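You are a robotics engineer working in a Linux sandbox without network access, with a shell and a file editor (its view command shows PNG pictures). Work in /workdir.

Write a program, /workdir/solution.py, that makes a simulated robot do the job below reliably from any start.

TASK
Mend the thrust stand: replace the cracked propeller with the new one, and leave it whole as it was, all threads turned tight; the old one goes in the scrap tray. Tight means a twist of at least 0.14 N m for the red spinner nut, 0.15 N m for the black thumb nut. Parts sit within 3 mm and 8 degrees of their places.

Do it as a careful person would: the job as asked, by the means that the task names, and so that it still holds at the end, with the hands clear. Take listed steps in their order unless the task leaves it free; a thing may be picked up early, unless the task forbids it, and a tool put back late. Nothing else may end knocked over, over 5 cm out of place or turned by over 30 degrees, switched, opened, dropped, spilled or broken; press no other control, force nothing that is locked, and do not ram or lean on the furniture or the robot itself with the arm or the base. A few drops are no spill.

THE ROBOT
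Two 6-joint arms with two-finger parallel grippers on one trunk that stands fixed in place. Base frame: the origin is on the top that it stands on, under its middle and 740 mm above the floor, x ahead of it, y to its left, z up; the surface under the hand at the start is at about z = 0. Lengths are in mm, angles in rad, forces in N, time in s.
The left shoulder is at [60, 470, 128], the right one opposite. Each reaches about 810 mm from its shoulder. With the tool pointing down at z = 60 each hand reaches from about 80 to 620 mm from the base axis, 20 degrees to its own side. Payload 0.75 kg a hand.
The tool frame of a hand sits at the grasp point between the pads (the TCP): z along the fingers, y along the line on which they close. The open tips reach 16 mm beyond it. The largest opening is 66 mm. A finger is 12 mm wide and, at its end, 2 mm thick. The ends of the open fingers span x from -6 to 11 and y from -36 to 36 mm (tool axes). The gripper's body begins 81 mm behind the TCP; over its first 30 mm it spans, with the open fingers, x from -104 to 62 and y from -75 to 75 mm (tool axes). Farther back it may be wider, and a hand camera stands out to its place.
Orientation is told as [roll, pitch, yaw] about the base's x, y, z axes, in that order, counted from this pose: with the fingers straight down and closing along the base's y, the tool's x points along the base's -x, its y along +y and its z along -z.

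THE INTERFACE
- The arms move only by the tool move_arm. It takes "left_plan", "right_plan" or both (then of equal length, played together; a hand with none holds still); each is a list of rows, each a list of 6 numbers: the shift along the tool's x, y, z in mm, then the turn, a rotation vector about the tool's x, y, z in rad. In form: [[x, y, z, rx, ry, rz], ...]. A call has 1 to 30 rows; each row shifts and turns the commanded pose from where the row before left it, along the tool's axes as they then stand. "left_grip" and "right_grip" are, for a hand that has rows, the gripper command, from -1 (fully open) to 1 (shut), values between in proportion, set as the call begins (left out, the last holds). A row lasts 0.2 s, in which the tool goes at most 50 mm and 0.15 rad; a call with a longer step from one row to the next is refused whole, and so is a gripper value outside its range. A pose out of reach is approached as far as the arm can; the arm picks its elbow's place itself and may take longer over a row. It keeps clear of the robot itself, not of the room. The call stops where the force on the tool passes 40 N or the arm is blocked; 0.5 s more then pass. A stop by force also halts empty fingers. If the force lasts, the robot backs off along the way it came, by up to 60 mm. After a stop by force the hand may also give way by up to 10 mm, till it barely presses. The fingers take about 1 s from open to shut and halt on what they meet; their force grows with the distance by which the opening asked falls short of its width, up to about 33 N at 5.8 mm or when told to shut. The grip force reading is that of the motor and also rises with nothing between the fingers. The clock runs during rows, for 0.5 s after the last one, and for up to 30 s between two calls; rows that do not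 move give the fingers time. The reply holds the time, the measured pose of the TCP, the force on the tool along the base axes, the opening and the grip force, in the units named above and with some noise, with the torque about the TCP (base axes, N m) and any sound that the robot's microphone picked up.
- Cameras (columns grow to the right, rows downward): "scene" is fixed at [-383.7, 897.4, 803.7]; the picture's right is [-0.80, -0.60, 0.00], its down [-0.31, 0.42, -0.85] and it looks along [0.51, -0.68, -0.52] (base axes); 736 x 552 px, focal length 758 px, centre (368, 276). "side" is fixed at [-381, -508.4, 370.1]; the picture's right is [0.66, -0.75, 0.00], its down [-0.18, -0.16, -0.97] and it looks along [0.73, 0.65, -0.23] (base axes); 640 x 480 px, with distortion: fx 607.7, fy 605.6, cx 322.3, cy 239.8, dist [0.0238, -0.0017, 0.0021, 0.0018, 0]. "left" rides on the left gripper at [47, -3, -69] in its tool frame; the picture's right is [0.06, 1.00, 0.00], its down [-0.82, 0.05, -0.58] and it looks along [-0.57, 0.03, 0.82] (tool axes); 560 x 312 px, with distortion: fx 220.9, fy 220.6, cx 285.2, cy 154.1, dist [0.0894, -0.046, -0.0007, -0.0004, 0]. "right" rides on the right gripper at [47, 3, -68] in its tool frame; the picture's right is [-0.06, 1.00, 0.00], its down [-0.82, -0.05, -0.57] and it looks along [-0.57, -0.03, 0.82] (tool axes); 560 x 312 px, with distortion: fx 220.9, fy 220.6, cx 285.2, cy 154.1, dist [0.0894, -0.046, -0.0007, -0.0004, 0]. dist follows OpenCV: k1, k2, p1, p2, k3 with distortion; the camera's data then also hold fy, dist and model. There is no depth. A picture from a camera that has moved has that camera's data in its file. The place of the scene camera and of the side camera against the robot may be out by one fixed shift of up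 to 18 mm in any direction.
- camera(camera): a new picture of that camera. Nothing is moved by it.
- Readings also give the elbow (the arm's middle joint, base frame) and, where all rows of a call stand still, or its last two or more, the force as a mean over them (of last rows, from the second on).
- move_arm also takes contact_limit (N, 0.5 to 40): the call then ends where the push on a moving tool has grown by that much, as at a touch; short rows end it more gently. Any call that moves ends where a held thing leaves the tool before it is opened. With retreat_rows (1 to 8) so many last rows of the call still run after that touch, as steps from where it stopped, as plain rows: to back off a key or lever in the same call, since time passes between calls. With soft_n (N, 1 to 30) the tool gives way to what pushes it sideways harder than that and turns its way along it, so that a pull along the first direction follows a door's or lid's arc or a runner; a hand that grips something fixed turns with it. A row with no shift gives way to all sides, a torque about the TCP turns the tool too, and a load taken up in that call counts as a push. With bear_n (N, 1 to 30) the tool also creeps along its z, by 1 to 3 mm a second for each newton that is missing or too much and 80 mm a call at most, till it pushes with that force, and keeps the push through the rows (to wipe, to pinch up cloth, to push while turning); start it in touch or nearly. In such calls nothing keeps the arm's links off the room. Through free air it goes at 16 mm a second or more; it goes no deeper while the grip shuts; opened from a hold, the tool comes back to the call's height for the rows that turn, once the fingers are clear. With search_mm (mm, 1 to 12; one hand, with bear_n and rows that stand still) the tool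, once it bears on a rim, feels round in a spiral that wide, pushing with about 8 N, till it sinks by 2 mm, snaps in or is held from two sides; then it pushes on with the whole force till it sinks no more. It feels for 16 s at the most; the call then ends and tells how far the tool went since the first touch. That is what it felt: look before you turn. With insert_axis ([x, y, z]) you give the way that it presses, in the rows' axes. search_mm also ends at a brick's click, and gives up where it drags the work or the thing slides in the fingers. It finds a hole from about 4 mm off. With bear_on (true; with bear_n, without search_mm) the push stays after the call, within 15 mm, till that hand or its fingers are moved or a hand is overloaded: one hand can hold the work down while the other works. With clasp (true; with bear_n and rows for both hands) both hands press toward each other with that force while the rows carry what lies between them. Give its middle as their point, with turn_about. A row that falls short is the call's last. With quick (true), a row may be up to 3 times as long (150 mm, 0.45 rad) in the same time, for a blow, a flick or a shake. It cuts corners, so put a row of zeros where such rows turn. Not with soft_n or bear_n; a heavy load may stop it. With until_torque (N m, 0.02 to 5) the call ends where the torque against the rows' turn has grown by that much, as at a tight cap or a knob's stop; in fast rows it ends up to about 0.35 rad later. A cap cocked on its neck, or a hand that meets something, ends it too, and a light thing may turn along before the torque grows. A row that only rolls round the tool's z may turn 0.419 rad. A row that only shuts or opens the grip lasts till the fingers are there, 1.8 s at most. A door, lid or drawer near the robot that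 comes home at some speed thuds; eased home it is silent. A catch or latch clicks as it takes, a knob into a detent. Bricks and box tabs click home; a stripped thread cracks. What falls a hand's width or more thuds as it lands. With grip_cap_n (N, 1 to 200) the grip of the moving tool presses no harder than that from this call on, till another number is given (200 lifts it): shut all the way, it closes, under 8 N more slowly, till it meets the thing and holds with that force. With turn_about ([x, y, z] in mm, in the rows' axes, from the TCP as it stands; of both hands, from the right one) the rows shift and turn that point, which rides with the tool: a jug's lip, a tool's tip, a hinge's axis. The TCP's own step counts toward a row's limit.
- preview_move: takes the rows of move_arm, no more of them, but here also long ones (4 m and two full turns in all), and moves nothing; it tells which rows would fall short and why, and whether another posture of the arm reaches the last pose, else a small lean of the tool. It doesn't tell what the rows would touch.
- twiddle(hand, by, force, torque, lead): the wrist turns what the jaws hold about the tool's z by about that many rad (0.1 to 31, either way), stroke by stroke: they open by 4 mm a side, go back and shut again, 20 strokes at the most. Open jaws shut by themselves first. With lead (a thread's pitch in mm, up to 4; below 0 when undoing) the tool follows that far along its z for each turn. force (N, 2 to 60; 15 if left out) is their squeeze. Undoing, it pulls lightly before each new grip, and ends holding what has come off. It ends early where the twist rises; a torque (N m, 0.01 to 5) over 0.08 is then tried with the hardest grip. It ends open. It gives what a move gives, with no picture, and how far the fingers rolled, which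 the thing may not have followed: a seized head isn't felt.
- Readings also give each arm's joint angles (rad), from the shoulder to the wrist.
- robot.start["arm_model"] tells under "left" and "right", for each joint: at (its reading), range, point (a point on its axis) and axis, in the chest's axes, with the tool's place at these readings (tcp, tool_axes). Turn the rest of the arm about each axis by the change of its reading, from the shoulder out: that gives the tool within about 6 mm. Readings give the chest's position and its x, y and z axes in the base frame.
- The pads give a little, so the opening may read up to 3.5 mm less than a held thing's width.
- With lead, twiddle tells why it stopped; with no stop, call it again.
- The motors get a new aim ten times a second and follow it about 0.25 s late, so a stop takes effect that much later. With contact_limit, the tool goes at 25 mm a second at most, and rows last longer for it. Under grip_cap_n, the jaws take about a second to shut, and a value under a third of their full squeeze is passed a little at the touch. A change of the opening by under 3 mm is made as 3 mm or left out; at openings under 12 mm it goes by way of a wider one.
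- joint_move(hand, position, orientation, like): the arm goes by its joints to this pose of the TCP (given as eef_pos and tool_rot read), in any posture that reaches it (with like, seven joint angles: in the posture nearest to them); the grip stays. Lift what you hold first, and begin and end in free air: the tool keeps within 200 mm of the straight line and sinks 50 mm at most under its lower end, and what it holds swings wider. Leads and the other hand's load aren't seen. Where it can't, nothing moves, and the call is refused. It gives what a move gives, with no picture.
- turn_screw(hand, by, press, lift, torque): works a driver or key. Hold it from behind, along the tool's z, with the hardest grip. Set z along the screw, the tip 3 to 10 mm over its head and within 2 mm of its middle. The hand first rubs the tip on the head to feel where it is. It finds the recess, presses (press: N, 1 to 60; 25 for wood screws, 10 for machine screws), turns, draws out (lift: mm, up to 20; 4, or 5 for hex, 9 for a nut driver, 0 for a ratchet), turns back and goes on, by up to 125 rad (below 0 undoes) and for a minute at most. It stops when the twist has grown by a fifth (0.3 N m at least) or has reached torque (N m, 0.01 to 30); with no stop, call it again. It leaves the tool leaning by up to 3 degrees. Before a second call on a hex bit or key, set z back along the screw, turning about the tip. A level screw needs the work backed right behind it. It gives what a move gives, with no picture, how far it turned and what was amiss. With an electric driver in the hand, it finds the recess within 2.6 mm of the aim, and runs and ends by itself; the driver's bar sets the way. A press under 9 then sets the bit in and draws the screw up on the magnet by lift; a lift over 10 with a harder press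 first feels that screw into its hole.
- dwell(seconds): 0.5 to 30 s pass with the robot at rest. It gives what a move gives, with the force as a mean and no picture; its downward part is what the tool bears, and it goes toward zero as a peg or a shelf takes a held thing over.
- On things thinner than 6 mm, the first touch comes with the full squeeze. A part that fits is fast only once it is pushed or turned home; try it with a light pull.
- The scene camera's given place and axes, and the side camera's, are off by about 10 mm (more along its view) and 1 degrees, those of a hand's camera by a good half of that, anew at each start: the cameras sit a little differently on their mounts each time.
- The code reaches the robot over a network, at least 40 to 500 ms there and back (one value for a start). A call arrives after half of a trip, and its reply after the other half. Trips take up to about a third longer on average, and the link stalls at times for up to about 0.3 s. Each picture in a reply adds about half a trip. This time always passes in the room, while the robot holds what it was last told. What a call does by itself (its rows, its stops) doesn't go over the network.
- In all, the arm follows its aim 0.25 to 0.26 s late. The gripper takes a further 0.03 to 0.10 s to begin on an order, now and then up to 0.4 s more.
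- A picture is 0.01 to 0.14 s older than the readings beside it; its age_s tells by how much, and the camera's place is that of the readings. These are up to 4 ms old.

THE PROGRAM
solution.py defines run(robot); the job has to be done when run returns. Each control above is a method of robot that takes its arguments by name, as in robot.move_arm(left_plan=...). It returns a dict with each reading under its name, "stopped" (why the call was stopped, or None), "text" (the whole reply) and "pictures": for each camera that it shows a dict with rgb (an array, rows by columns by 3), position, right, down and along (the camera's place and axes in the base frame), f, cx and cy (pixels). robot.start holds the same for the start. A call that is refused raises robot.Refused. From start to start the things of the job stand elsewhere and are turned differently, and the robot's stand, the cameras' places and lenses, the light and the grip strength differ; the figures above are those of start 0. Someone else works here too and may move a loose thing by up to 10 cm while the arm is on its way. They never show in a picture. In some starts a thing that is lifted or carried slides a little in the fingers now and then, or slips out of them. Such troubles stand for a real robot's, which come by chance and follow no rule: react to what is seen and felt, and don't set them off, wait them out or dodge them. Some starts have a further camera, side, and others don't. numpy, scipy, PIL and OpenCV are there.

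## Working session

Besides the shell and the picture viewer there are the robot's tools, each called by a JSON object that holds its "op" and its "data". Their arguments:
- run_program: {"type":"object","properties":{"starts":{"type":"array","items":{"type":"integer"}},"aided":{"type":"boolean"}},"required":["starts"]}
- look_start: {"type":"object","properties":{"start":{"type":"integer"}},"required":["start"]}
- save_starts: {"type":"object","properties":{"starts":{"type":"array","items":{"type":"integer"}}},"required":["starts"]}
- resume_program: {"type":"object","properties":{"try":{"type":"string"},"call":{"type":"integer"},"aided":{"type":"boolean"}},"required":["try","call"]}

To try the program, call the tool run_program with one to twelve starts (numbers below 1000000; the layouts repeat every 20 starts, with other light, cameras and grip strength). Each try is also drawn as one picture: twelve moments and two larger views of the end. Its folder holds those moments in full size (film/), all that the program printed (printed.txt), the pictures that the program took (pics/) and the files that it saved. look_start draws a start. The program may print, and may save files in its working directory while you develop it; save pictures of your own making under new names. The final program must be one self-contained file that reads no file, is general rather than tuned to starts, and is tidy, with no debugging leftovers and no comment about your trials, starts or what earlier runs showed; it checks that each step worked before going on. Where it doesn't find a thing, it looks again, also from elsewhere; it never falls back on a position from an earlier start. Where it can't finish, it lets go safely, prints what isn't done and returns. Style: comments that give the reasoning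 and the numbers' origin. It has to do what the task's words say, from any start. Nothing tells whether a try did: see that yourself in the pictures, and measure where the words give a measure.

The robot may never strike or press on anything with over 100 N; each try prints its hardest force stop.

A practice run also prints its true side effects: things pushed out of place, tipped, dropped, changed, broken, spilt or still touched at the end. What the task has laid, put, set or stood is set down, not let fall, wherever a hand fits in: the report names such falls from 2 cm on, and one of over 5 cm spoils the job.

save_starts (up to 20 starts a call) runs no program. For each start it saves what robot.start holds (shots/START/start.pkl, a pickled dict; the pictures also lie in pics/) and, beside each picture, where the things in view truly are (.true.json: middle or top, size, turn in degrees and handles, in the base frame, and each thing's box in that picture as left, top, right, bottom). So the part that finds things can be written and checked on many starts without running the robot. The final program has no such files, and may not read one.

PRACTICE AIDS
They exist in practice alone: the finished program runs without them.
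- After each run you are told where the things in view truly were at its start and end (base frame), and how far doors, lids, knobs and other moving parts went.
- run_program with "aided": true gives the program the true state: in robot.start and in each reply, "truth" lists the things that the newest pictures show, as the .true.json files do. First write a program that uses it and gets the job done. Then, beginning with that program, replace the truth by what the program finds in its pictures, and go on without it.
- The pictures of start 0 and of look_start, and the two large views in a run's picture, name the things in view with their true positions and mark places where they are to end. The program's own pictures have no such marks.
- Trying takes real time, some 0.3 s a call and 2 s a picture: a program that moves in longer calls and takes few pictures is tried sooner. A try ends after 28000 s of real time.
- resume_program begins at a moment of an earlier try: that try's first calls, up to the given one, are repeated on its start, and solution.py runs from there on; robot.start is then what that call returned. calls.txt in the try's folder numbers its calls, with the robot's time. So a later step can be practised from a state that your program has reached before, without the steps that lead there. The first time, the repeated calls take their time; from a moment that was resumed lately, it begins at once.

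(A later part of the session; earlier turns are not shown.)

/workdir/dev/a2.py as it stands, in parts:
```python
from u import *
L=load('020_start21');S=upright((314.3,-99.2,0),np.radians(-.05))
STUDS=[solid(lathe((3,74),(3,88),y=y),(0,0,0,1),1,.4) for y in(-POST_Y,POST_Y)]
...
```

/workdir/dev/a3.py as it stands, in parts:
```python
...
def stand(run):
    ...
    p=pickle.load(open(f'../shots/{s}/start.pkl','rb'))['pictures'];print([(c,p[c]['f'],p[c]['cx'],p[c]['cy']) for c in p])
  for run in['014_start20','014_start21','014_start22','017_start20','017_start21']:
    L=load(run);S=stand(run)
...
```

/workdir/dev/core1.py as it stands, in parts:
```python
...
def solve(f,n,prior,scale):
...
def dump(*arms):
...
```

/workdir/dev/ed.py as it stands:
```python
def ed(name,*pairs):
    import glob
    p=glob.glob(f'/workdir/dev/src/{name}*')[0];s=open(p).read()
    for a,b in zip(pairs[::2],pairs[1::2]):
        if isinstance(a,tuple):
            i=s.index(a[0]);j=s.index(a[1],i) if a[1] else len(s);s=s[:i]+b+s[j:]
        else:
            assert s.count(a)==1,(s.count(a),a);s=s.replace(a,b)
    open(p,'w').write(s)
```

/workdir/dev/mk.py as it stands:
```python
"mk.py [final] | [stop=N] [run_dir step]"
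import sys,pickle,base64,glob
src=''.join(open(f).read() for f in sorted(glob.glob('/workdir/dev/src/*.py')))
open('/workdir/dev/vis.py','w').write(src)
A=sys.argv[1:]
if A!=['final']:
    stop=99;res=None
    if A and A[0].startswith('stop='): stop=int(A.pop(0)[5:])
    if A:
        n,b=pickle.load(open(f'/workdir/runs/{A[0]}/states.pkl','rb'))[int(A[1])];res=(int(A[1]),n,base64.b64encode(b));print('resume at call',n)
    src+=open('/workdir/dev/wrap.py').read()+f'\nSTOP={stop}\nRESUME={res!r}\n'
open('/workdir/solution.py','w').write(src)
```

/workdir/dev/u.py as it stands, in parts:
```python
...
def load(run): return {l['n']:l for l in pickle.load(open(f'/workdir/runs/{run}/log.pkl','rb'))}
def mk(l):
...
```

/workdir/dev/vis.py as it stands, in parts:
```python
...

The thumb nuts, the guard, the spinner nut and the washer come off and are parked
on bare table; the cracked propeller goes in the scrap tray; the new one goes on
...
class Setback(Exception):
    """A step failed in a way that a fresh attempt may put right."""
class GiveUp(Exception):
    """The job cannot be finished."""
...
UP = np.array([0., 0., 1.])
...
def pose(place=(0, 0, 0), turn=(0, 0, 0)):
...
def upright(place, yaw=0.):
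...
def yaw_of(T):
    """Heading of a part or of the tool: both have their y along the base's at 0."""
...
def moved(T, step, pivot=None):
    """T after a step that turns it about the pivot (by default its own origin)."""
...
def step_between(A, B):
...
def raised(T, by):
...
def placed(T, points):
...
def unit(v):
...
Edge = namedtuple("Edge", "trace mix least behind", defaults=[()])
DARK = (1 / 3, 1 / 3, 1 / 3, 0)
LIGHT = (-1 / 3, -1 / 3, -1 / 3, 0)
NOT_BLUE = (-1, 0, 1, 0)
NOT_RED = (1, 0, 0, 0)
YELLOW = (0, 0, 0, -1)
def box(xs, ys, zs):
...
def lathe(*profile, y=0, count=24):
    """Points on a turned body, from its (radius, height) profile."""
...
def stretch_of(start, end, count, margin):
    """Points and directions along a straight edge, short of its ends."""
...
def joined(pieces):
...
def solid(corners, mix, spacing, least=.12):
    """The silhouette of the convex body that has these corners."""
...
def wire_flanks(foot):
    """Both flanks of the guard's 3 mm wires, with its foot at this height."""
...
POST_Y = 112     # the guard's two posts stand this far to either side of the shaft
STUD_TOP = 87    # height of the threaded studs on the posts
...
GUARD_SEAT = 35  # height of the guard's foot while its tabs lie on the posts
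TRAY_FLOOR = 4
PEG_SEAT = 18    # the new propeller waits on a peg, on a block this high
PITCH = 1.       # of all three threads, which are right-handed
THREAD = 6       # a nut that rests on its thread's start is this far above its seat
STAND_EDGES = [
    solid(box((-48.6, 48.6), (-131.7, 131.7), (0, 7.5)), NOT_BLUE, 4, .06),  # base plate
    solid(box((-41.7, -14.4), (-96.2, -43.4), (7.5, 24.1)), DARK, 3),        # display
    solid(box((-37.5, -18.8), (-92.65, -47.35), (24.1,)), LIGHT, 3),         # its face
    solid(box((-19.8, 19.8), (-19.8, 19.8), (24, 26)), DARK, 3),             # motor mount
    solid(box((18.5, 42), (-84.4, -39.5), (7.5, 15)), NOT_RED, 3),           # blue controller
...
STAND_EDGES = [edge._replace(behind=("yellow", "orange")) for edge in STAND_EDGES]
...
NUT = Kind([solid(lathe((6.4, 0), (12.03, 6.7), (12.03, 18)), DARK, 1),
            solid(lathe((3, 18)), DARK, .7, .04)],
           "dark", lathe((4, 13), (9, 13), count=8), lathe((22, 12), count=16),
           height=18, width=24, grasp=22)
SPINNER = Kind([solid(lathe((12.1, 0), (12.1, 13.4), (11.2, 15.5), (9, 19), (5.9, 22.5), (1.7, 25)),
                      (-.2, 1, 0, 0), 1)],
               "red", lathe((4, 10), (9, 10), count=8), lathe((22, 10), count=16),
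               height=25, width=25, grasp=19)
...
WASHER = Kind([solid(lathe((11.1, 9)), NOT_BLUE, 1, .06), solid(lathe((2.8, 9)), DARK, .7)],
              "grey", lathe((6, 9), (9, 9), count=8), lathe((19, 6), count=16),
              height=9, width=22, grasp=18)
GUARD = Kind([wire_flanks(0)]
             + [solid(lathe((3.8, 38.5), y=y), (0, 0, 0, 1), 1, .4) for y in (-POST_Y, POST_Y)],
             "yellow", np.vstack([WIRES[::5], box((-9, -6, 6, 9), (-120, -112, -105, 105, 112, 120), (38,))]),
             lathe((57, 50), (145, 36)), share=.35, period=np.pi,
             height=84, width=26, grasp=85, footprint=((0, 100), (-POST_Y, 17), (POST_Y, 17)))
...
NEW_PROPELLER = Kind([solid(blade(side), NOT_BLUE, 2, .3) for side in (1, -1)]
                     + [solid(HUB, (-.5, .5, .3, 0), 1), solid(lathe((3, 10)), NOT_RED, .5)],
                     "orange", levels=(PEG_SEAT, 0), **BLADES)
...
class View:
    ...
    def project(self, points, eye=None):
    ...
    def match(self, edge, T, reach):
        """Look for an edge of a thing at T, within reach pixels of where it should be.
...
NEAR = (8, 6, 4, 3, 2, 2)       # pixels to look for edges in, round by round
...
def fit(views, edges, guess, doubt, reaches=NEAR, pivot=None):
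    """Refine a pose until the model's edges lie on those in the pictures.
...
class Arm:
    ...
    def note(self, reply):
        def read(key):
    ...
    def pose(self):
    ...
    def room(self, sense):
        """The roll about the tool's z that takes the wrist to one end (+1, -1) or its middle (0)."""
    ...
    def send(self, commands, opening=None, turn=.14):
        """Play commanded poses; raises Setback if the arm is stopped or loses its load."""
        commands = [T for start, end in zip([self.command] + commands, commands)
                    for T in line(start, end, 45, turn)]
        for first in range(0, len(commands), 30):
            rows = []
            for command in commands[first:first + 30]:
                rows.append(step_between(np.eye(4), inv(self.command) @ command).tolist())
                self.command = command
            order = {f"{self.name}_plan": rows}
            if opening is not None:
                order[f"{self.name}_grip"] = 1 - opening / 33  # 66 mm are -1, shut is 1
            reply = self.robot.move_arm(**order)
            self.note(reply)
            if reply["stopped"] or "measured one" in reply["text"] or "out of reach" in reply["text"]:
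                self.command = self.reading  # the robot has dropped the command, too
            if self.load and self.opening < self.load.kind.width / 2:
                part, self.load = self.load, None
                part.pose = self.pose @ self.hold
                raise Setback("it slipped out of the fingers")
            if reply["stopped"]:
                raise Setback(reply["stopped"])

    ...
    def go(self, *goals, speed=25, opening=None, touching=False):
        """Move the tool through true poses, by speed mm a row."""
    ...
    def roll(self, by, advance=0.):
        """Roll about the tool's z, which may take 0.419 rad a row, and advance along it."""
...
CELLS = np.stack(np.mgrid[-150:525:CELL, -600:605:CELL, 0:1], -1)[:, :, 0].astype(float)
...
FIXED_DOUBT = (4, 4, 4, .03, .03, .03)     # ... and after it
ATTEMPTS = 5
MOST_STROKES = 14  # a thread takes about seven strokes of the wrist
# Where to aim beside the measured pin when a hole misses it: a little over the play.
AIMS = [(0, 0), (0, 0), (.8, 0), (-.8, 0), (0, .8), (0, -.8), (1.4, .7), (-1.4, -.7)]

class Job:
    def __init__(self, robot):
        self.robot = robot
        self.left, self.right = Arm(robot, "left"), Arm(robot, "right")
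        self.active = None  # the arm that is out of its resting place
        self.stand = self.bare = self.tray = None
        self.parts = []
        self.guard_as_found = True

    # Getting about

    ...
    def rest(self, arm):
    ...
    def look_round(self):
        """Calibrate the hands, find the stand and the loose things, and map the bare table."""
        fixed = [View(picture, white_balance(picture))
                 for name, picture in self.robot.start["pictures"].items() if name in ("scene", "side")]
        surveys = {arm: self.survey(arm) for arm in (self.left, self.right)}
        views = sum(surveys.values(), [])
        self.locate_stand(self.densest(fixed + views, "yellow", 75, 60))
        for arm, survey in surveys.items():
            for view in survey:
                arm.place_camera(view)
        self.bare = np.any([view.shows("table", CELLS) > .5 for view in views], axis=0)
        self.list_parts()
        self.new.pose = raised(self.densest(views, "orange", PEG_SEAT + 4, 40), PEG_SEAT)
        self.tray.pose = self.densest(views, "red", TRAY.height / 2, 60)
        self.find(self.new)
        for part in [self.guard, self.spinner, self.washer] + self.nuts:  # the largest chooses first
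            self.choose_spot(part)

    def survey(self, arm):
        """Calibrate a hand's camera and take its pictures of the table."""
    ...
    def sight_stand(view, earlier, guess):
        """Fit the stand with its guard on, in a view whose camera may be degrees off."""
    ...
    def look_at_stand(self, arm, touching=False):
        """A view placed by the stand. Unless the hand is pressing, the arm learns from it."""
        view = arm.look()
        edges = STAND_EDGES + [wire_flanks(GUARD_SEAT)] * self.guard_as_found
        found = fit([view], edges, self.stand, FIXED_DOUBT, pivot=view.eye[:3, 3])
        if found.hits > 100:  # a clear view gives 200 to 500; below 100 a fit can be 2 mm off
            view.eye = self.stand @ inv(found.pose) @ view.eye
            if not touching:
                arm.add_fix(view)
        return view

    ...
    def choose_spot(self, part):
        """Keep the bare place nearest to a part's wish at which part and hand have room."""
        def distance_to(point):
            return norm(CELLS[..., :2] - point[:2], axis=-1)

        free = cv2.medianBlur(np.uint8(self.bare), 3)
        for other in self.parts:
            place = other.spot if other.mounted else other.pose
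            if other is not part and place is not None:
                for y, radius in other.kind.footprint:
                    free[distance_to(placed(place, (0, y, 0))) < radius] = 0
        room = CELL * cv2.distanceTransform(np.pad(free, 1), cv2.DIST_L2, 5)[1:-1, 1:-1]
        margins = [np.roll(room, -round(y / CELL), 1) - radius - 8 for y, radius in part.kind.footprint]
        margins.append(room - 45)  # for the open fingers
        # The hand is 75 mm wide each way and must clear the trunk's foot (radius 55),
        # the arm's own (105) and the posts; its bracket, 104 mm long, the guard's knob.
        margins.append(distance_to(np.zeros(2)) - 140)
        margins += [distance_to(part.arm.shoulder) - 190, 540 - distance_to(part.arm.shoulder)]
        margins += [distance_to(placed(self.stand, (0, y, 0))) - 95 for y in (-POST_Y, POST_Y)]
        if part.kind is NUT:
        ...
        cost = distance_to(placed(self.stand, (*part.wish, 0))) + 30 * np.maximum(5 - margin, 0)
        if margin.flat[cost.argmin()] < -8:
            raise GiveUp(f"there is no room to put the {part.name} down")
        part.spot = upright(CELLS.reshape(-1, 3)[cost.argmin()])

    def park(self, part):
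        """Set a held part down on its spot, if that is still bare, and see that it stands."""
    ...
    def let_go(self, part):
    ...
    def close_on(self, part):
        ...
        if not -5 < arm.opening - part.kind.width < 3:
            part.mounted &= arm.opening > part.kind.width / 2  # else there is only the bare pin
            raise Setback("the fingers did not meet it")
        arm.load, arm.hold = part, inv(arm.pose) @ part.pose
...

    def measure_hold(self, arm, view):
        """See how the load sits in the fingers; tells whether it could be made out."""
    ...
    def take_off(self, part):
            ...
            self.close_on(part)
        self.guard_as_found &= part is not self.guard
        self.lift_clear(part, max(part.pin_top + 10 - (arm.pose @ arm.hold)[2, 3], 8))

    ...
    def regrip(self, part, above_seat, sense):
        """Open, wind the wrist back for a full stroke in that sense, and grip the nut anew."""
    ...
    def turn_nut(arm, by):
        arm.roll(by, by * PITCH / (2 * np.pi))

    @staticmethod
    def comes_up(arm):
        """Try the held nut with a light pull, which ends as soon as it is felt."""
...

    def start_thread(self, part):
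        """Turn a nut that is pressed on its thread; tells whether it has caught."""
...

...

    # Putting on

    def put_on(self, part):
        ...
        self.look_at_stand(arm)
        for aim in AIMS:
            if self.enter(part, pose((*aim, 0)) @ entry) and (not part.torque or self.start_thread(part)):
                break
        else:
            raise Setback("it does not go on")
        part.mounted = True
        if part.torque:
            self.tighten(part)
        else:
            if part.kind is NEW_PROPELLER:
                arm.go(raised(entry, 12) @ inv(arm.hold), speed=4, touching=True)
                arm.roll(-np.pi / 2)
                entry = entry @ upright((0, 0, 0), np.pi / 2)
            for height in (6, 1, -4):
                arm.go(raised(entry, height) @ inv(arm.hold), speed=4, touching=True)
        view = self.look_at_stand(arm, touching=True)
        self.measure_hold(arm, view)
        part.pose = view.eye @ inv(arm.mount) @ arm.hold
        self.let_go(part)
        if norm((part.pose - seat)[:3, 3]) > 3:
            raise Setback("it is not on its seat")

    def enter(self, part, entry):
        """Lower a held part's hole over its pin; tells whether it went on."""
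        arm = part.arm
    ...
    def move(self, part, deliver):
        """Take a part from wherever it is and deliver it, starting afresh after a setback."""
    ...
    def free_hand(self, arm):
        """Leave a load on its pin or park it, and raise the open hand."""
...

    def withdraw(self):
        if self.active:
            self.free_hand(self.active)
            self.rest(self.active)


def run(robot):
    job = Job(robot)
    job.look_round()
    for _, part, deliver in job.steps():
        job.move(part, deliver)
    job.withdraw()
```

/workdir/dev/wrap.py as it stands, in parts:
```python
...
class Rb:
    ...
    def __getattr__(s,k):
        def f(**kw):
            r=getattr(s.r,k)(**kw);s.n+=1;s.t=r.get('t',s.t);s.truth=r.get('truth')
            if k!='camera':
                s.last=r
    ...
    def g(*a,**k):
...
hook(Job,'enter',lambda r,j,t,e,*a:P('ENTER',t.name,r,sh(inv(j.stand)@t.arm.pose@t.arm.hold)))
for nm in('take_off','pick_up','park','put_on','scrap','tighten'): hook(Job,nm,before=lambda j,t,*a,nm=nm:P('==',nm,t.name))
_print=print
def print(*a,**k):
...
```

```bash
cd /workdir/dev; export OMP_NUM_THREADS=1 OPENBLAS_NUM_THREADS=1; python - <<'EOF'
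import json
for t in json.load(open('/workdir/shots/1/pics/000_scene.true.json')): print(t)
EOF
cat > ba5.py <<'EOF'
from a3 import *
from scipy.spatial import cKDTree
k=1/1.0125
P=dict(px0=-48,px1=48,py0=-130,py1=130,pz=7.5,dx0=-41.7*k,dx1=-14.4*k,dy0=-96.2*k,dy1=-43.4*k,dz=24.1,fx0=-37.5*k,fx1=-18.8*k,fy0=-92.65*k,fy1=-47.35*k,
 mx0=-19.6,mx1=19.6,my0=-19.6,my1=19.6,mz0=24,mz1=26,cx0=18.3,cx1=41.5,cy0=-83.4,cy1=-39,cz=15,postr=5.8,studr=3,studz=87.5,
 r0=18.8,z0=63.6,r1=42.9,z1=55.2,r2=69.9,z2=45.5,r3=96.8,z3=36,z4=18.7,z5=1.5,w=1.53,
 nr0=6.4,nz=6.7,nr=12,nh=3,sr=12.1,sz1=13.4,sr2=11.2,sr3=9,sr4=5.9,sr5=1.7,wr=11.1,wh=2.8,wz=9,hub=8.9,hh=3,bl=40.7,bw=9.5,by=47.3,bz=4.1,shr=2.5,shz=77)
def wires(p):
    bends=[(p['r0'],p['z0']),(p['r1'],p['z1']),(p['r2'],p['z2']),(p['r3'],p['z3']),(p['r3'],p['z5'])];pieces=[]
    for (r,z),count in zip(bends[1:]+[(p['r3'],p['z4'])],(6,8,10,10,10)):
        a=(np.arange(.5,8)[:,None]+np.linspace(.12,.88,count)).ravel()*np.pi/4
        pieces.append((np.c_[r*np.cos(a),r*np.sin(a),z+0*a],np.c_[-np.sin(a),np.cos(a),0*a]))
    for a in np.arange(.5,8)*np.pi/4:
        spoke=[(r*np.cos(a),r*np.sin(a),z) for r,z in bends];pieces+=[stretch_of(s,e,6,.2) for s,e in zip(spoke,spoke[1:])]
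    W,D=joined(pieces);w=p['w']
    def trace(view,eye):
        X=W+35*UP;f=w*unit(np.cross(D,X-eye[:3,3]));return joined([(X+f,D),(X-f,-D)])
    return Edge(trace,YELLOW,.4)
def bl(p,side,z):
    ball=lathe(*[(np.sin(a),np.cos(a)) for a in np.linspace(0,np.pi,19)],count=12)
    return placed(pose((0,p['by'],p['bz']),(0,.3,0)),ball[:,[0,2,1]]*(p['bw'],p['bl'],1.6))*(side,side,1)+z*UP
B=lambda e:e._replace(behind=('yellow','orange'))
bx=lambda p,c,zs:box((p[c+'x0'],p[c+'x1']),(p[c+'y0'],p[c+'y1']),zs)
E=dict(plate=lambda p:B(solid(bx(p,'p',(0,p['pz'])),NOT_BLUE,4,.06)),disp=lambda p:B(solid(bx(p,'d',(p['pz'],p['dz'])),DARK,3)),face=lambda p:B(solid(bx(p,'f',(p['dz'],)),LIGHT,3)),
 mount=lambda p:B(solid(bx(p,'m',(p['mz0'],p['mz1'])),DARK,3)),ctl=lambda p:B(solid(bx(p,'c',(p['pz'],p['cz'])),NOT_RED,3)),wires=wires,
 spin=lambda p:B(solid(lathe((p['sr'],0),(p['sr'],p['sz1']),(p['sr2'],15.5),(p['sr3'],19),(p['sr4'],22.5),(p['sr5'],25))+69.6*UP,(-.2,1,0,0),1)),
 wash=lambda p:solid(lathe((p['wr'],60.2+p['wz'])),NOT_BLUE,1,.06),
 shaft=lambda p:solid(lathe((p['shr'],50),(p['shr'],p['shz'])),(1,0,-1,0),1,.2))
for s in(1,-1):
    y=112*s
    E[f'post{s}']=lambda p,y=y:B(solid(lathe((p['postr'],p['pz']),(p['postr'],70.5),y=y),NOT_BLUE,3,.06))
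    E[f'stud{s}']=lambda p,y=y:B(solid(lathe((p['studr'],70.5),(p['studr'],p['studz']),y=y),NOT_BLUE,1,.06))
    E[f'ystud{s}']=lambda p,y=y:solid(lathe((p['studr'],74),(p['studr'],p['studz']),y=y),(0,0,0,1),1,.4)
    E[f'nut{s}']=lambda p,y=y:solid(lathe((p['nr0'],0),(p['nr'],p['nz']),(p['nr'],18),y=y)+74*UP,DARK,1)
    E[f'nh{s}']=lambda p,y=y:solid(lathe((p['nh'],92),y=y),DARK,.7,.04)
    E[f'old{s}']=lambda p,s=s:B(solid(bl(p,s,50),NOT_RED,2))
base=['plate','disp','face','mount','ctl','post1','post-1'];studs=['stud1','stud-1']
V=[]
for run in['014_start20','014_start21','014_start22','017_start20','017_start21']:
    L=load(run);S=stand(run)
    for n,l in L.items():
        Q=placed(inv(S),(l['T']@inv(l['mount']))[:3,3])
        if n>30 and not l['load'] and abs(Q[0])<40 and abs(Q[1])<170 and abs(yaw_of(l['read']))<.2 and (run[:3]=='017' and n>150 or run[:3]=='014' and n<126):
            v=mk(l)
            T=Job.sight_stand(v,None,S).pose if n<40 else fit([v],STAND_EDGES+[wire_flanks(35)],S,FIXED_DOUBT,pivot=v.eye[:3,3]).pose
            nuts=['nut1','nut-1'] if n<50 else ['nut1'] if n<126 else ['ystud1','ystud-1']
            V.append([v,T,base+['wires']+nuts,(run,n)])
S=stand('017_start21')
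for run,ns,ex in[('018_start21',(225,227),['spin','old1','old-1']),('018_start21',(302,304,300,329),['wash','old1','old-1']),('018_start21',(333,335),['old1','old-1']),('019_start21',(386,388),['shaft']),('019_start21',(420,454),[]),('020_start21',(541,543),['spin'])]:
    L=load(run)
    for n in ns:
        v=mk(L[n]);V.append([v,fit([v],STAND_EDGES,S,FIXED_DOUBT,pivot=v.eye[:3,3]).pose,base+studs+ex,(run,n)])
print(len(V))
class Spy(dict):
    def __getitem__(s,k): s.used.add(k);return dict.__getitem__(s,k)
dep={}
for e in E: s=Spy(P);s.used=set();E[e](s);dep[e]=s.used
names=list(P);P0=dict(P);N=len(names)
for it,reach in enumerate((4,4,3,3,2,2,2)):
    H=np.zeros((N+6*len(V),)*2);g=np.zeros(len(H));stat={}
    ED={e:E[e](P) for e in E};EP={(e,k):E[e](dict(P,**{k:P[k]+.05})) for e in E for k in dep[e]}
    for i,(v,T,es,_) in enumerate(V):
        eye=inv(T)@v.eye
        for e in es:
            pts,px,nm,vis=v.match(ED[e],T,reach)
            if len(pts)<1: continue
            u0=v.project(placed(T,pts));r=((u0-px)*nm).sum(1);J=np.zeros((len(r),len(H)))
            for j in range(6): J[:,N+6*i+j]=((v.project(placed(moved(T,1e-4*np.eye(6)[j]),pts))-u0)*nm).sum(1)/1e-4
            for k in dep[e]:
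                q,al=EP[e,k].trace(v,eye);ix=cKDTree(q).query(pts)[1];q,al=q[ix],al[ix];q=q-al*((q-pts)*al).sum(1)[:,None]
                d=((v.project(placed(T,q))-u0)*nm).sum(1)/.05;d[norm(q-pts,axis=1)>.12]=0;J[:,names.index(k)]=d
            w=1/(.25+r*r*16/reach**2/1)**1*(.3 if e=='wires' else 1);H+=J.T@(J*w[:,None]);g+=J.T@(w*r)
            s=stat.setdefault(e.rstrip('-1'),[0,0,0]);s[0]+=np.exp(-r*r).sum();s[1]+=len(r);s[2]+=vis
    H[range(N),range(N)]+=1;g[:N]+=[P[k]-P0[k] for k in names];H+=1e-6*np.eye(len(H))
    d=-solve(H,g)*1.4
    for j,k in enumerate(names): P[k]+=d[j]
    for i in range(len(V)): V[i][1]=moved(V[i][1],d[N+6*i:N+6*i+6])
    print(it,{e:'%.2f/%.2f'%(s[0]/s[1],s[0]/s[2]) for e,s in stat.items()})
sd=np.sqrt(np.diag(inv(H)))
print(', '.join(f'{k} {P[k]:.2f}±{sd[j]:.2f}' for j,k in enumerate(names)))
pickle.dump(P,open('P5.pkl','wb'))
EOF
time python ba5.py
```

```text
time_s
things
41
0 {'plate': '0.46/0.35', 'disp': '0.54/0.53', 'face': '0.63/0.63', 'mount': '0.70/0.51', 'ctl': '0.52/0.31', 'post': '0.75/0.32', 'wires': '0.44/0.33', 'nut': '0.28/0.27', 'ystud': '0.49/0.39', 'stud': '0.75/0.48', 'spin': '0.51/0.35', 'old': '0.57/0.39', 'wash': '0.38/0.11'}
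1 {'plate': '0.77/0.61', 'disp': '0.84/0.83', 'face': '0.91/0.91', 'mount': '0.84/0.60', 'ctl': '0.86/0.51', 'post': '0.80/0.36', 'wires': '0.66/0.50', 'nut': '0.80/0.77', 'ystud': '0.77/0.61', 'stud': '0.79/0.52', 'spin': '0.70/0.47', 'old': '0.64/0.45', 'wash': '0.55/0.15'}
2 {'plate': '0.92/0.71', 'disp': '0.88/0.87', 'face': '0.96/0.96', 'mount': '0.87/0.61', 'ctl': '0.87/0.52', 'post': '0.82/0.35', 'wires': '0.71/0.53', 'nut': '0.92/0.88', 'ystud': '0.82/0.65', 'stud': '0.81/0.51', 'spin': '0.78/0.49', 'old': '0.67/0.46', 'wash': '0.73/0.19'}
3 {'plate': '0.92/0.72', 'disp': '0.87/0.86', 'face': '0.97/0.97', 'mount': '0.87/0.61', 'ctl': '0.87/0.51', 'post': '0.81/0.35', 'wires': '0.71/0.53', 'nut': '0.92/0.88', 'ystud': '0.82/0.65', 'stud': '0.81/0.51', 'spin': '0.81/0.50', 'old': '0.67/0.45', 'wash': '0.81/0.24'}
4 {'plate': '0.93/0.72', 'disp': '0.87/0.85', 'face': '0.97/0.97', 'mount': '0.90/0.61', 'post': '0.83/0.35', 'wires': '0.74/0.53', 'nut': '0.94/0.90', 'ctl': '0.88/0.52', 'ystud': '0.82/0.65', 'stud': '0.83/0.51', 'spin': '0.86/0.50', 'old': '0.69/0.45', 'wash': '0.90/0.36'}
5 {'plate': '0.93/0.72', 'disp': '0.86/0.85', 'face': '0.97/0.97', 'mount': '0.90/0.61', 'post': '0.83/0.35', 'wires': '0.74/0.53', 'nut': '0.94/0.90', 'ctl': '0.88/0.51', 'ystud': '0.81/0.65', 'stud': '0.84/0.52', 'spin': '0.86/0.51', 'old': '0.69/0.45', 'wash': '0.89/0.37'}
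6 {'plate': '0.93/0.72', 'disp': '0.86/0.85', 'face': '0.97/0.97', 'mount': '0.90/0.61', 'post': '0.83/0.35', 'wires': '0.74/0.53', 'nut': '0.94/0.90', 'ctl': '0.88/0.51', 'ystud': '0.81/0.65', 'stud': '0.84/0.52', 'spin': '0.86/0.51', 'old': '0.68/0.45', 'wash': '0.90/0.37'}
px0 -47.45±0.04, px1 47.96±0.05, py0 -130.11±0.06, py1 129.79±0.06, pz 9.73±0.09, dx0 -41.42±0.04, dx1 -14.41±0.03, dy0 -95.28±0.05, dy1 -42.95±0.04, dz 25.98±0.08, fx0 -37.07±0.03, fx1 -18.73±0.03, fy0 -91.66±0.06, fy1 -47.05±0.04, mx0 -19.67±0.03, mx1 19.86±0.07, my0 -19.79±0.05, my1 19.70±0.04, mz0 25.75±0.12, mz1 27.58±0.13, cx0 19.04±0.07, cx1 41.56±0.08, cy0 -83.89±0.08, cy1 -39.15±0.09, cz 16.91±0.15, postr 5.87±0.02, studr 2.94±0.01, studz 87.44±0.07, r0 19.15±0.95, z0 64.63±0.33, r1 42.92±0.03, z1 56.56±0.06, r2 69.88±0.03, z2 47.02±0.06, r3 96.78±0.03, z3 37.47±0.07, z4 20.38±0.09, z5 3.32±0.09, w 1.54±0.01, nr0 6.37±0.09, nz 7.15±0.07, nr 12.16±0.01, nh 3.00±1.00, sr 12.69±0.06, sz1 12.58±0.20, sr2 11.35±0.05, sr3 9.00±1.00, sr4 5.90±1.00, sr5 1.70±1.00, wr 10.97±0.09, wh 2.80±1.00, wz 9.12±0.14, hub 8.90±1.00, hh 3.00±1.00, bl 41.20±0.12, bw 9.27±0.03, by 47.30±0.10, bz 5.24±0.07, shr 2.50±1.00, shz 77.00±1.00
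real	0m19.560s
user	0m18.347s
sys	0m1.518s
```

```bash
cd /workdir/dev; export OMP_NUM_THREADS=1 OPENBLAS_NUM_THREADS=1; python - <<'EOF'
from ed import ed
ed('b_','[(19, 63.6), (43.4, 55.2), (70.75, 45.5), (98, 36), (98, 1.5)]','[(19.1, 63.6), (42.9, 55.6), (69.9, 46), (96.8, 36.5), (96.8, 2.3)]','[(98, 18.7)]','[(96.8, 19.4)]',
'(9.5, 40.7, 1.6)','(9.3, 41.2, 1.6)','(0, 47.3, 4.1)','(0, 47.3, 5)',
'STUD_TOP = 87    #','STUD_TOP = 87.5  #','GUARD_SEAT = 35','GUARD_SEAT = 36',
('STAND_EDGES = [\n','STAND_EDGES = [edge'),'''STAND_EDGES = [
    solid(box((-47.5, 48), (-130.1, 129.8), (0, 9.7)), NOT_BLUE, 4, .06),  # base plate
    solid(box((-41.4, -14.4), (-95.3, -43), (9.7, 26)), DARK, 3),          # display
    solid(box((-37.1, -18.7), (-91.7, -47), (26,)), LIGHT, 3),             # its face
    solid(box((-19.7, 19.8), (-19.8, 19.7), (25.7, 27.6)), DARK, 3),       # motor mount
    solid(box((19, 41.6), (-83.9, -39.2), (9.7, 16.9)), NOT_RED, 3),       # blue controller
] + [solid(lathe((r, foot), (r, top), y=y), NOT_BLUE, r / 2, .06)          # posts, studs
     for y in (-POST_Y, POST_Y) for r, foot, top in ((5.9, 9.7, 70.5), (2.95, 70.5, STUD_TOP))]
''',
'''for edge in STAND_EDGES]
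''','''for edge in STAND_EDGES]
STUDS_ON_TABS = [solid(lathe((2.95, 74), (2.95, STUD_TOP), y=y), NOT_YELLOW, .5, .4) for y in (-POST_Y, POST_Y)]
''',
'YELLOW = (0, 0, 0, -1)\n','YELLOW = (0, 0, 0, -1)\nNOT_YELLOW = (0, 0, 0, 1)\n',
'lathe((3.8, 38.5), y=y), (0, 0, 0, 1), 1','lathe((3.8, 38), y=y), NOT_YELLOW, 1','height=84, width=26, grasp=85','height=83, width=26, grasp=84',
'(6.4, 0), (12.03, 6.7), (12.03, 18)','(6.4, 0), (12.15, 7.1), (12.15, 18)',
'(12.1, 0), (12.1, 13.4), (11.2, 15.5)','(12.45, 0), (12.45, 13), (11.35, 15.5)','lathe((11.1, 9))','lathe((11, 9))')
ed('e_','STUD_TOP - 35.5','STUD_TOP - 35')
EOF
python mk.py; cat > a1.py <<'EOF'
from a3 import *
S=stand('017_start21');S0=np.array([315,-100,0]);R={}
for run in('019_start21','020_start21'):
  for n,l in load(run).items():
    if l['load'] and 'crack' not in l['load'] and l['T'][0,3]>250 and abs(yaw_of(l['read']))<.2 and abs(l['T'][1,3]+100)<130:
        key=l['load'].replace('left ','');kind={'thumb nut':NUT,'spinner nut':SPINNER,'washer':WASHER,'guard':GUARD,'new propeller':NEW_PROPELLER}[key]
        v=mk(l);t=min([t for t in l['truth'] if key in t['name']],key=lambda t:-t['centre'][1]);tr=np.r_[t['centre'][:2],t['centre'][2]-kind.height/2]-S0
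        tool=v.eye@inv(l['mount']);g=fit([v],kind.edges,tool@l['hold'],(2,2,1,.03,.03,.1 if kind.period else 1e-4),NEAR,placed(tool,12*UP))
        w=lambda P:(inv(P)@g.pose)[:3,3]-tr
        f=fit([v],STAND_EDGES+[wire_flanks(36)]*(kind is NUT),S,FIXED_DOUBT,pivot=v.eye[:3,3])
        f2=fit([v],STAND_EDGES+STUDS_ON_TABS,f.pose,(.8,.8,.01,1e-4,1e-4,.007),(3,2,2))
        f3=fit([v],STUDS_ON_TABS,f.pose,(.8,.8,.01,1e-4,1e-4,1e-4),(3,2,2))
        R.setdefault(key,[]).append(np.r_[w(f.pose),w(f2.pose),w(f3.pose)])
        if len(R[key])<5: print(key,n,tr,round(g.share,2),w(f.pose),round(f.hits),w(f2.pose),round(f2.hits),w(f3.pose),round(f3.hits))
for k in R: print(k,np.mean(R[k],0),np.std(R[k],0))
EOF
python a1.py
```

```text
new propeller 386 [ 2.  0. 94.] 0.45 [ 0.14 -0.41  0.46] 239 [ 0.14 -0.41  0.46] 239 [ 0.14 -0.41  0.46] 0
new propeller 388 [ 1.  0. 90.] 0.53 [-0.09  0.12  1.04] 251 [-0.1   0.12  1.04] 251 [-0.09  0.12  1.04] 0
washer 420 [-1.   1.  98.5] 0.39 [-0.2   0.25  0.25] 253 [-0.2   0.25  0.25] 253 [-0.2   0.25  0.25] 0
washer 422 [ 1.   1.  91.5] 0.38 [0.29 0.53 0.51] 232 [0.29 0.53 0.51] 232 [0.29 0.53 0.51] 0
washer 431 [ 0.   0.  59.5] 0.37 [0.85 0.71 0.58] 164 [0.85 0.71 0.58] 165 [0.85 0.71 0.58] 0
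spinner nut 454 [ 2.   0.  96.5] 0.87 [-1.45  0.55  1.86] 249 [-1.45  0.55  1.86] 249 [-1.45  0.55  1.86] 0
spinner nut 456 [ 2.   1.  89.5] 0.83 [-0.87  0.45  1.5 ] 228 [-0.86  0.45  1.5 ] 228 [-0.87  0.45  1.5 ] 0
spinner nut 452 [ 2.  -1.  96.5] 0.85 [-1.42  0.17  2.08] 243 [-1.42  0.17  2.08] 244 [-1.42  0.17  2.08] 0
spinner nut 454 [ 4.  -1.  89.5] 0.84 [-1.28  0.62  1.66] 222 [-1.28  0.62  1.66] 222 [-1.28  0.62  1.66] 0
guard 710 [-2.   6.  74.5] 0.5 [-1.43  0.23  0.08] 162 [-1.43  0.23  0.08] 161 [-1.42  0.2   0.08] 0
guard 712 [ 1.   2.  61.5] 0.51 [-0.47 -0.06  0.98] 127 [-0.47 -0.06  0.98] 126 [-0.47 -0.06  0.98] 0
guard 721 [ 0.   0.  35.5] 0.52 [0.14 0.19 0.93] 83 [0.12 0.16 0.93] 173 [0.1  0.18 0.93] 89
thumb nut 743 [  1. 107. 104.] 0.87 [-0.03  1.55  0.72] 166 [-0.09  0.76  0.72] 136 [-0.01  0.73  0.72] 63
thumb nut 745 [  1. 110.  98.] 0.88 [-0.16  1.56 -0.16] 154 [-0.    1.29 -0.16] 103 [ 0.04  1.28 -0.16] 39
thumb nut 752 [  1. 111.  99.] 0.88 [0.48 1.66 0.34] 156 [0.52 1.22 0.34] 109 [0.54 1.08 0.34] 45
thumb nut 759 [  2. 110.  99.] 0.89 [-0.04  1.64 -0.4 ] 155 [ 0.14  1.03 -0.4 ] 115 [ 0.17  0.94 -0.39] 50
new propeller [ 0.02 -0.14  0.75  0.02 -0.14  0.75  0.02 -0.14  0.75] [0.12 0.26 0.29 0.12 0.26 0.29 0.12 0.26 0.29]
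washer [0.31 0.5  0.45 0.31 0.5  0.45 0.31 0.5  0.45] [0.43 0.19 0.14 0.43 0.19 0.14 0.43 0.19 0.14]
spinner nut [-0.89  0.45  1.69 -0.89  0.45  1.69 -0.89  0.45  1.69] [0.55 0.2  0.27 0.55 0.2  0.27 0.55 0.2  0.27]
guard [-0.59  0.12  0.66 -0.6   0.11  0.66 -0.6   0.11  0.66] [0.64 0.13 0.41 0.64 0.13 0.41 0.63 0.12 0.41]
thumb nut [0.1  1.21 0.08 0.17 0.64 0.08 0.23 0.58 0.08] [0.3  0.3  0.32 0.32 0.37 0.32 0.31 0.38 0.32]
```

```bash
cd /workdir/dev; export OMP_NUM_THREADS=1 OPENBLAS_NUM_THREADS=1; python - <<'EOF'
from ed import ed
ed('b_','(12.45, 0), (12.45, 13)','(12.7, 0), (12.7, 12.6)')
ed('e_','''        self.guard_as_found = True
''','',
'''        self.guard_as_found &= part is not self.guard
''','',
('''        edges = STAND_EDGES + [wire_flanks(GUARD_SEAT)] * self''','''            view.eye = self.stand @ inv(found.pose)'''),
'''        guarded = self.guard.mounted and arm.load is not self.guard
        edges = STAND_EDGES + [wire_flanks(GUARD_SEAT)] * guarded
        found = fit([view], edges, self.stand, FIXED_DOUBT, pivot=view.eye[:3, 3])
        if found.hits > 100:  # a clear view gives 150 to 500; below 100 a fit can be 2 mm off
            if guarded:  # the guard has 0.8 mm of play on the studs, so the stand has the last word
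                found = fit([view], STAND_EDGES + STUDS_ON_TABS * (arm.load is not None), found.pose,
                            (1, 1, .01, 1e-4, 1e-4, .007), NEAR[2:])
''',
('''AIMS = ''','''

class Job'''),'''AIMS = np.vstack([np.zeros((2, 3)), lathe((1.2, 0), (2.2, 0), count=6)])
''',
'''            part.mounted &= arm.opening > part.kind.width / 2  # else there is only the bare pin
''','''            if arm.opening < part.kind.width / 2:  # there is only the bare pin
                part.mounted = False
''',
('''    def start_thread''','''    # Putting on'''),'''    def screw_on(self, part):
        """Turn a nut that is pressed on its thread until it is tight; False if it does not catch."""
        arm, twists, strained = part.arm, [], 0
        left = THREAD - self.turn_nut(arm, arm.room(1))  # mm of thread
        if self.comes_up(arm):
            return False
        for _ in range(MOST_STROKES):
            self.regrip(part, max(left, 0), 1)
            while arm.room(1) > .2 and strained < 2:
                # Fingers that turn on far past the seat creep off the nut, so it is met in short turns.
                by = .15 if strained else .4 if left < .8 else 2
                left -= self.turn_nut(arm, min(by, arm.room(1)))
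                twists.append(arm.twist)
                friction = min(np.median(twists), .1)  # of the wrist, which shows in the reading
                strained += arm.twist - friction > part.torque + TWIST_NOISE
            if strained == 2:
                if left > 1.5:
                    raise Setback("it jams above its seat")
                return True
        raise GiveUp(f"the {part.name} does not get tight")

''',
'''        arm.roll(by, by * PITCH / (2 * np.pi))
''','''        """Roll the held nut and follow it along its thread; gives that distance."""
        advance = by * PITCH / (2 * np.pi)
        arm.roll(by, advance)
        return advance
''',
'''MOST_STROKES = 14 ''','''TWIST_NOISE = .03  # N m by which readings of the same twist scatter
MOST_STROKES = 14 ''',
('''        for aim in AIMS:''','''    def enter'''),'''        for aim in AIMS:
            if self.enter(part, pose(aim) @ entry):
                part.mounted = True
                if self.screw_on(part) if part.torque else self.slide_down(part, entry):
                    return self.let_go(part)
                part.mounted = False
        raise Setback("it does not go on")

    def slide_down(self, part, entry):
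        """Lower a part along its pin, turned as it was found, and see that it reaches its seat."""
        arm, seat = part.arm, self.stand @ pose(part.seat)
        if part.kind is NEW_PROPELLER:
            arm.go(raised(entry, 12) @ inv(arm.hold), speed=4, touching=True)
            arm.roll(arm.side * np.pi / 2)
            entry = entry @ upright((0, 0, 0), -arm.side * np.pi / 2)
        for height in (6, 1, -3):
            arm.go(raised(entry, height) @ inv(arm.hold), speed=4, touching=True)
        view = self.look_at_stand(arm, touching=True)
        self.measure_hold(arm, view)
        if norm((view.eye @ inv(arm.mount) @ arm.hold - seat)[:3, 3]) > 3:
            raise Setback("it is not on its seat")
        return True

''',
'''        if margin.flat[cost.argmin()] < -8:
            raise GiveUp(f"there is no room to put the {part.name} down")
        part.spot = upright(CELLS.reshape(-1, 3)[cost.argmin()])
''','''        part.spot = upright(CELLS.reshape(-1, 3)[cost.argmin()])
        return margin.flat[cost.argmin()]
''',
'''at which part and hand have room."""''','''at which part and hand have room.

        Gives the room to spare there.
        """''',
'''            self.choose_spot(part)

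    def survey''','''            if self.choose_spot(part) < -8:
                raise GiveUp(f"there is no room to put the {part.name} down")

    def survey''',
('''    def withdraw''',None),'''    def withdraw(self):
        """Put down what is still held, and take the hand clear."""
        for _ in range(ATTEMPTS):
            try:
                if self.active:
                    self.free_hand(self.active)
                    self.rest(self.active)
                return
            except (Setback, GiveUp) as trouble:
                print(f"While withdrawing: {trouble}")
        print("Not done: take the hands clear")


def run(robot):
    job, steps = Job(robot), None
    try:
        job.look_round()
        steps = job.steps()
        while steps:
            job.move(*steps[0][1:])
            steps.pop(0)
        print("The propeller is replaced and all three nuts are tight.")
    except (Setback, GiveUp) as trouble:
        print(f"Stopped: {trouble}")
        print("Not done:", "; ".join(step[0] for step in steps) if steps else "the whole job")
    job.withdraw()
''')
ed('d_','''        for first in range(0, len(commands), 30):
            rows = []
            for command in commands[first:first + 30]:
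                rows.append(step_between(np.eye(4), inv(self.command) @ command).tolist())
                self.command = command
            order = {f"{self.name}_plan": rows}
''','''        for first in range(0, len(commands), 30):
            path = [self.command] + commands[first:first + 30]
            order = {f"{self.name}_plan": [step_between(np.eye(4), inv(start) @ end).tolist()
                                           for start, end in zip(path, path[1:])]}
''','''            reply = self.robot.move_arm(**order)
            self.note(reply)
            if reply["stopped"] or "measured one" in reply["text"] or "out of reach" in reply["text"]:
                self.command = self.reading  # the robot has dropped the command, too
''','''            try:
                reply = self.robot.move_arm(**order)
            except self.robot.Refused as refusal:
                raise Setback(str(refusal)) from refusal
            self.note(reply)
            fell_short = reply["stopped"] or "measured one" in reply["text"] or "out of reach" in reply["text"]
            self.command = self.reading if fell_short else path[-1]
''')
s=open('wrap.py').read()
s=s.replace("'scrap','tighten')","'scrap','screw_on')").replace("            if k!='camera':","            if s.t>2100: raise KeyboardInterrupt\n            if k!='camera':")
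open('wrap.py','w').write(s)
EOF
python mk.py; python a1.py | tail -5; python -m pyflakes vis.py 2>/dev/null
```

```text
new propeller [ 0.02 -0.14  0.75  0.02 -0.14  0.75  0.02 -0.14  0.75] [0.12 0.26 0.29 0.12 0.26 0.29 0.12 0.26 0.29]
washer [0.31 0.5  0.45 0.31 0.5  0.45 0.31 0.5  0.45] [0.43 0.19 0.14 0.43 0.19 0.14 0.43 0.19 0.14]
spinner nut [-0.51  0.44  1.37 -0.51  0.43  1.37 -0.51  0.44  1.37] [0.55 0.2  0.26 0.55 0.2  0.26 0.55 0.2  0.26]
guard [-0.59  0.12  0.66 -0.6   0.11  0.66 -0.6   0.11  0.66] [0.64 0.13 0.41 0.64 0.13 0.41 0.63 0.12 0.41]
thumb nut [0.1  1.21 0.08 0.17 0.64 0.08 0.23 0.58 0.08] [0.3  0.3  0.32 0.32 0.37 0.32 0.31 0.38 0.32]
```

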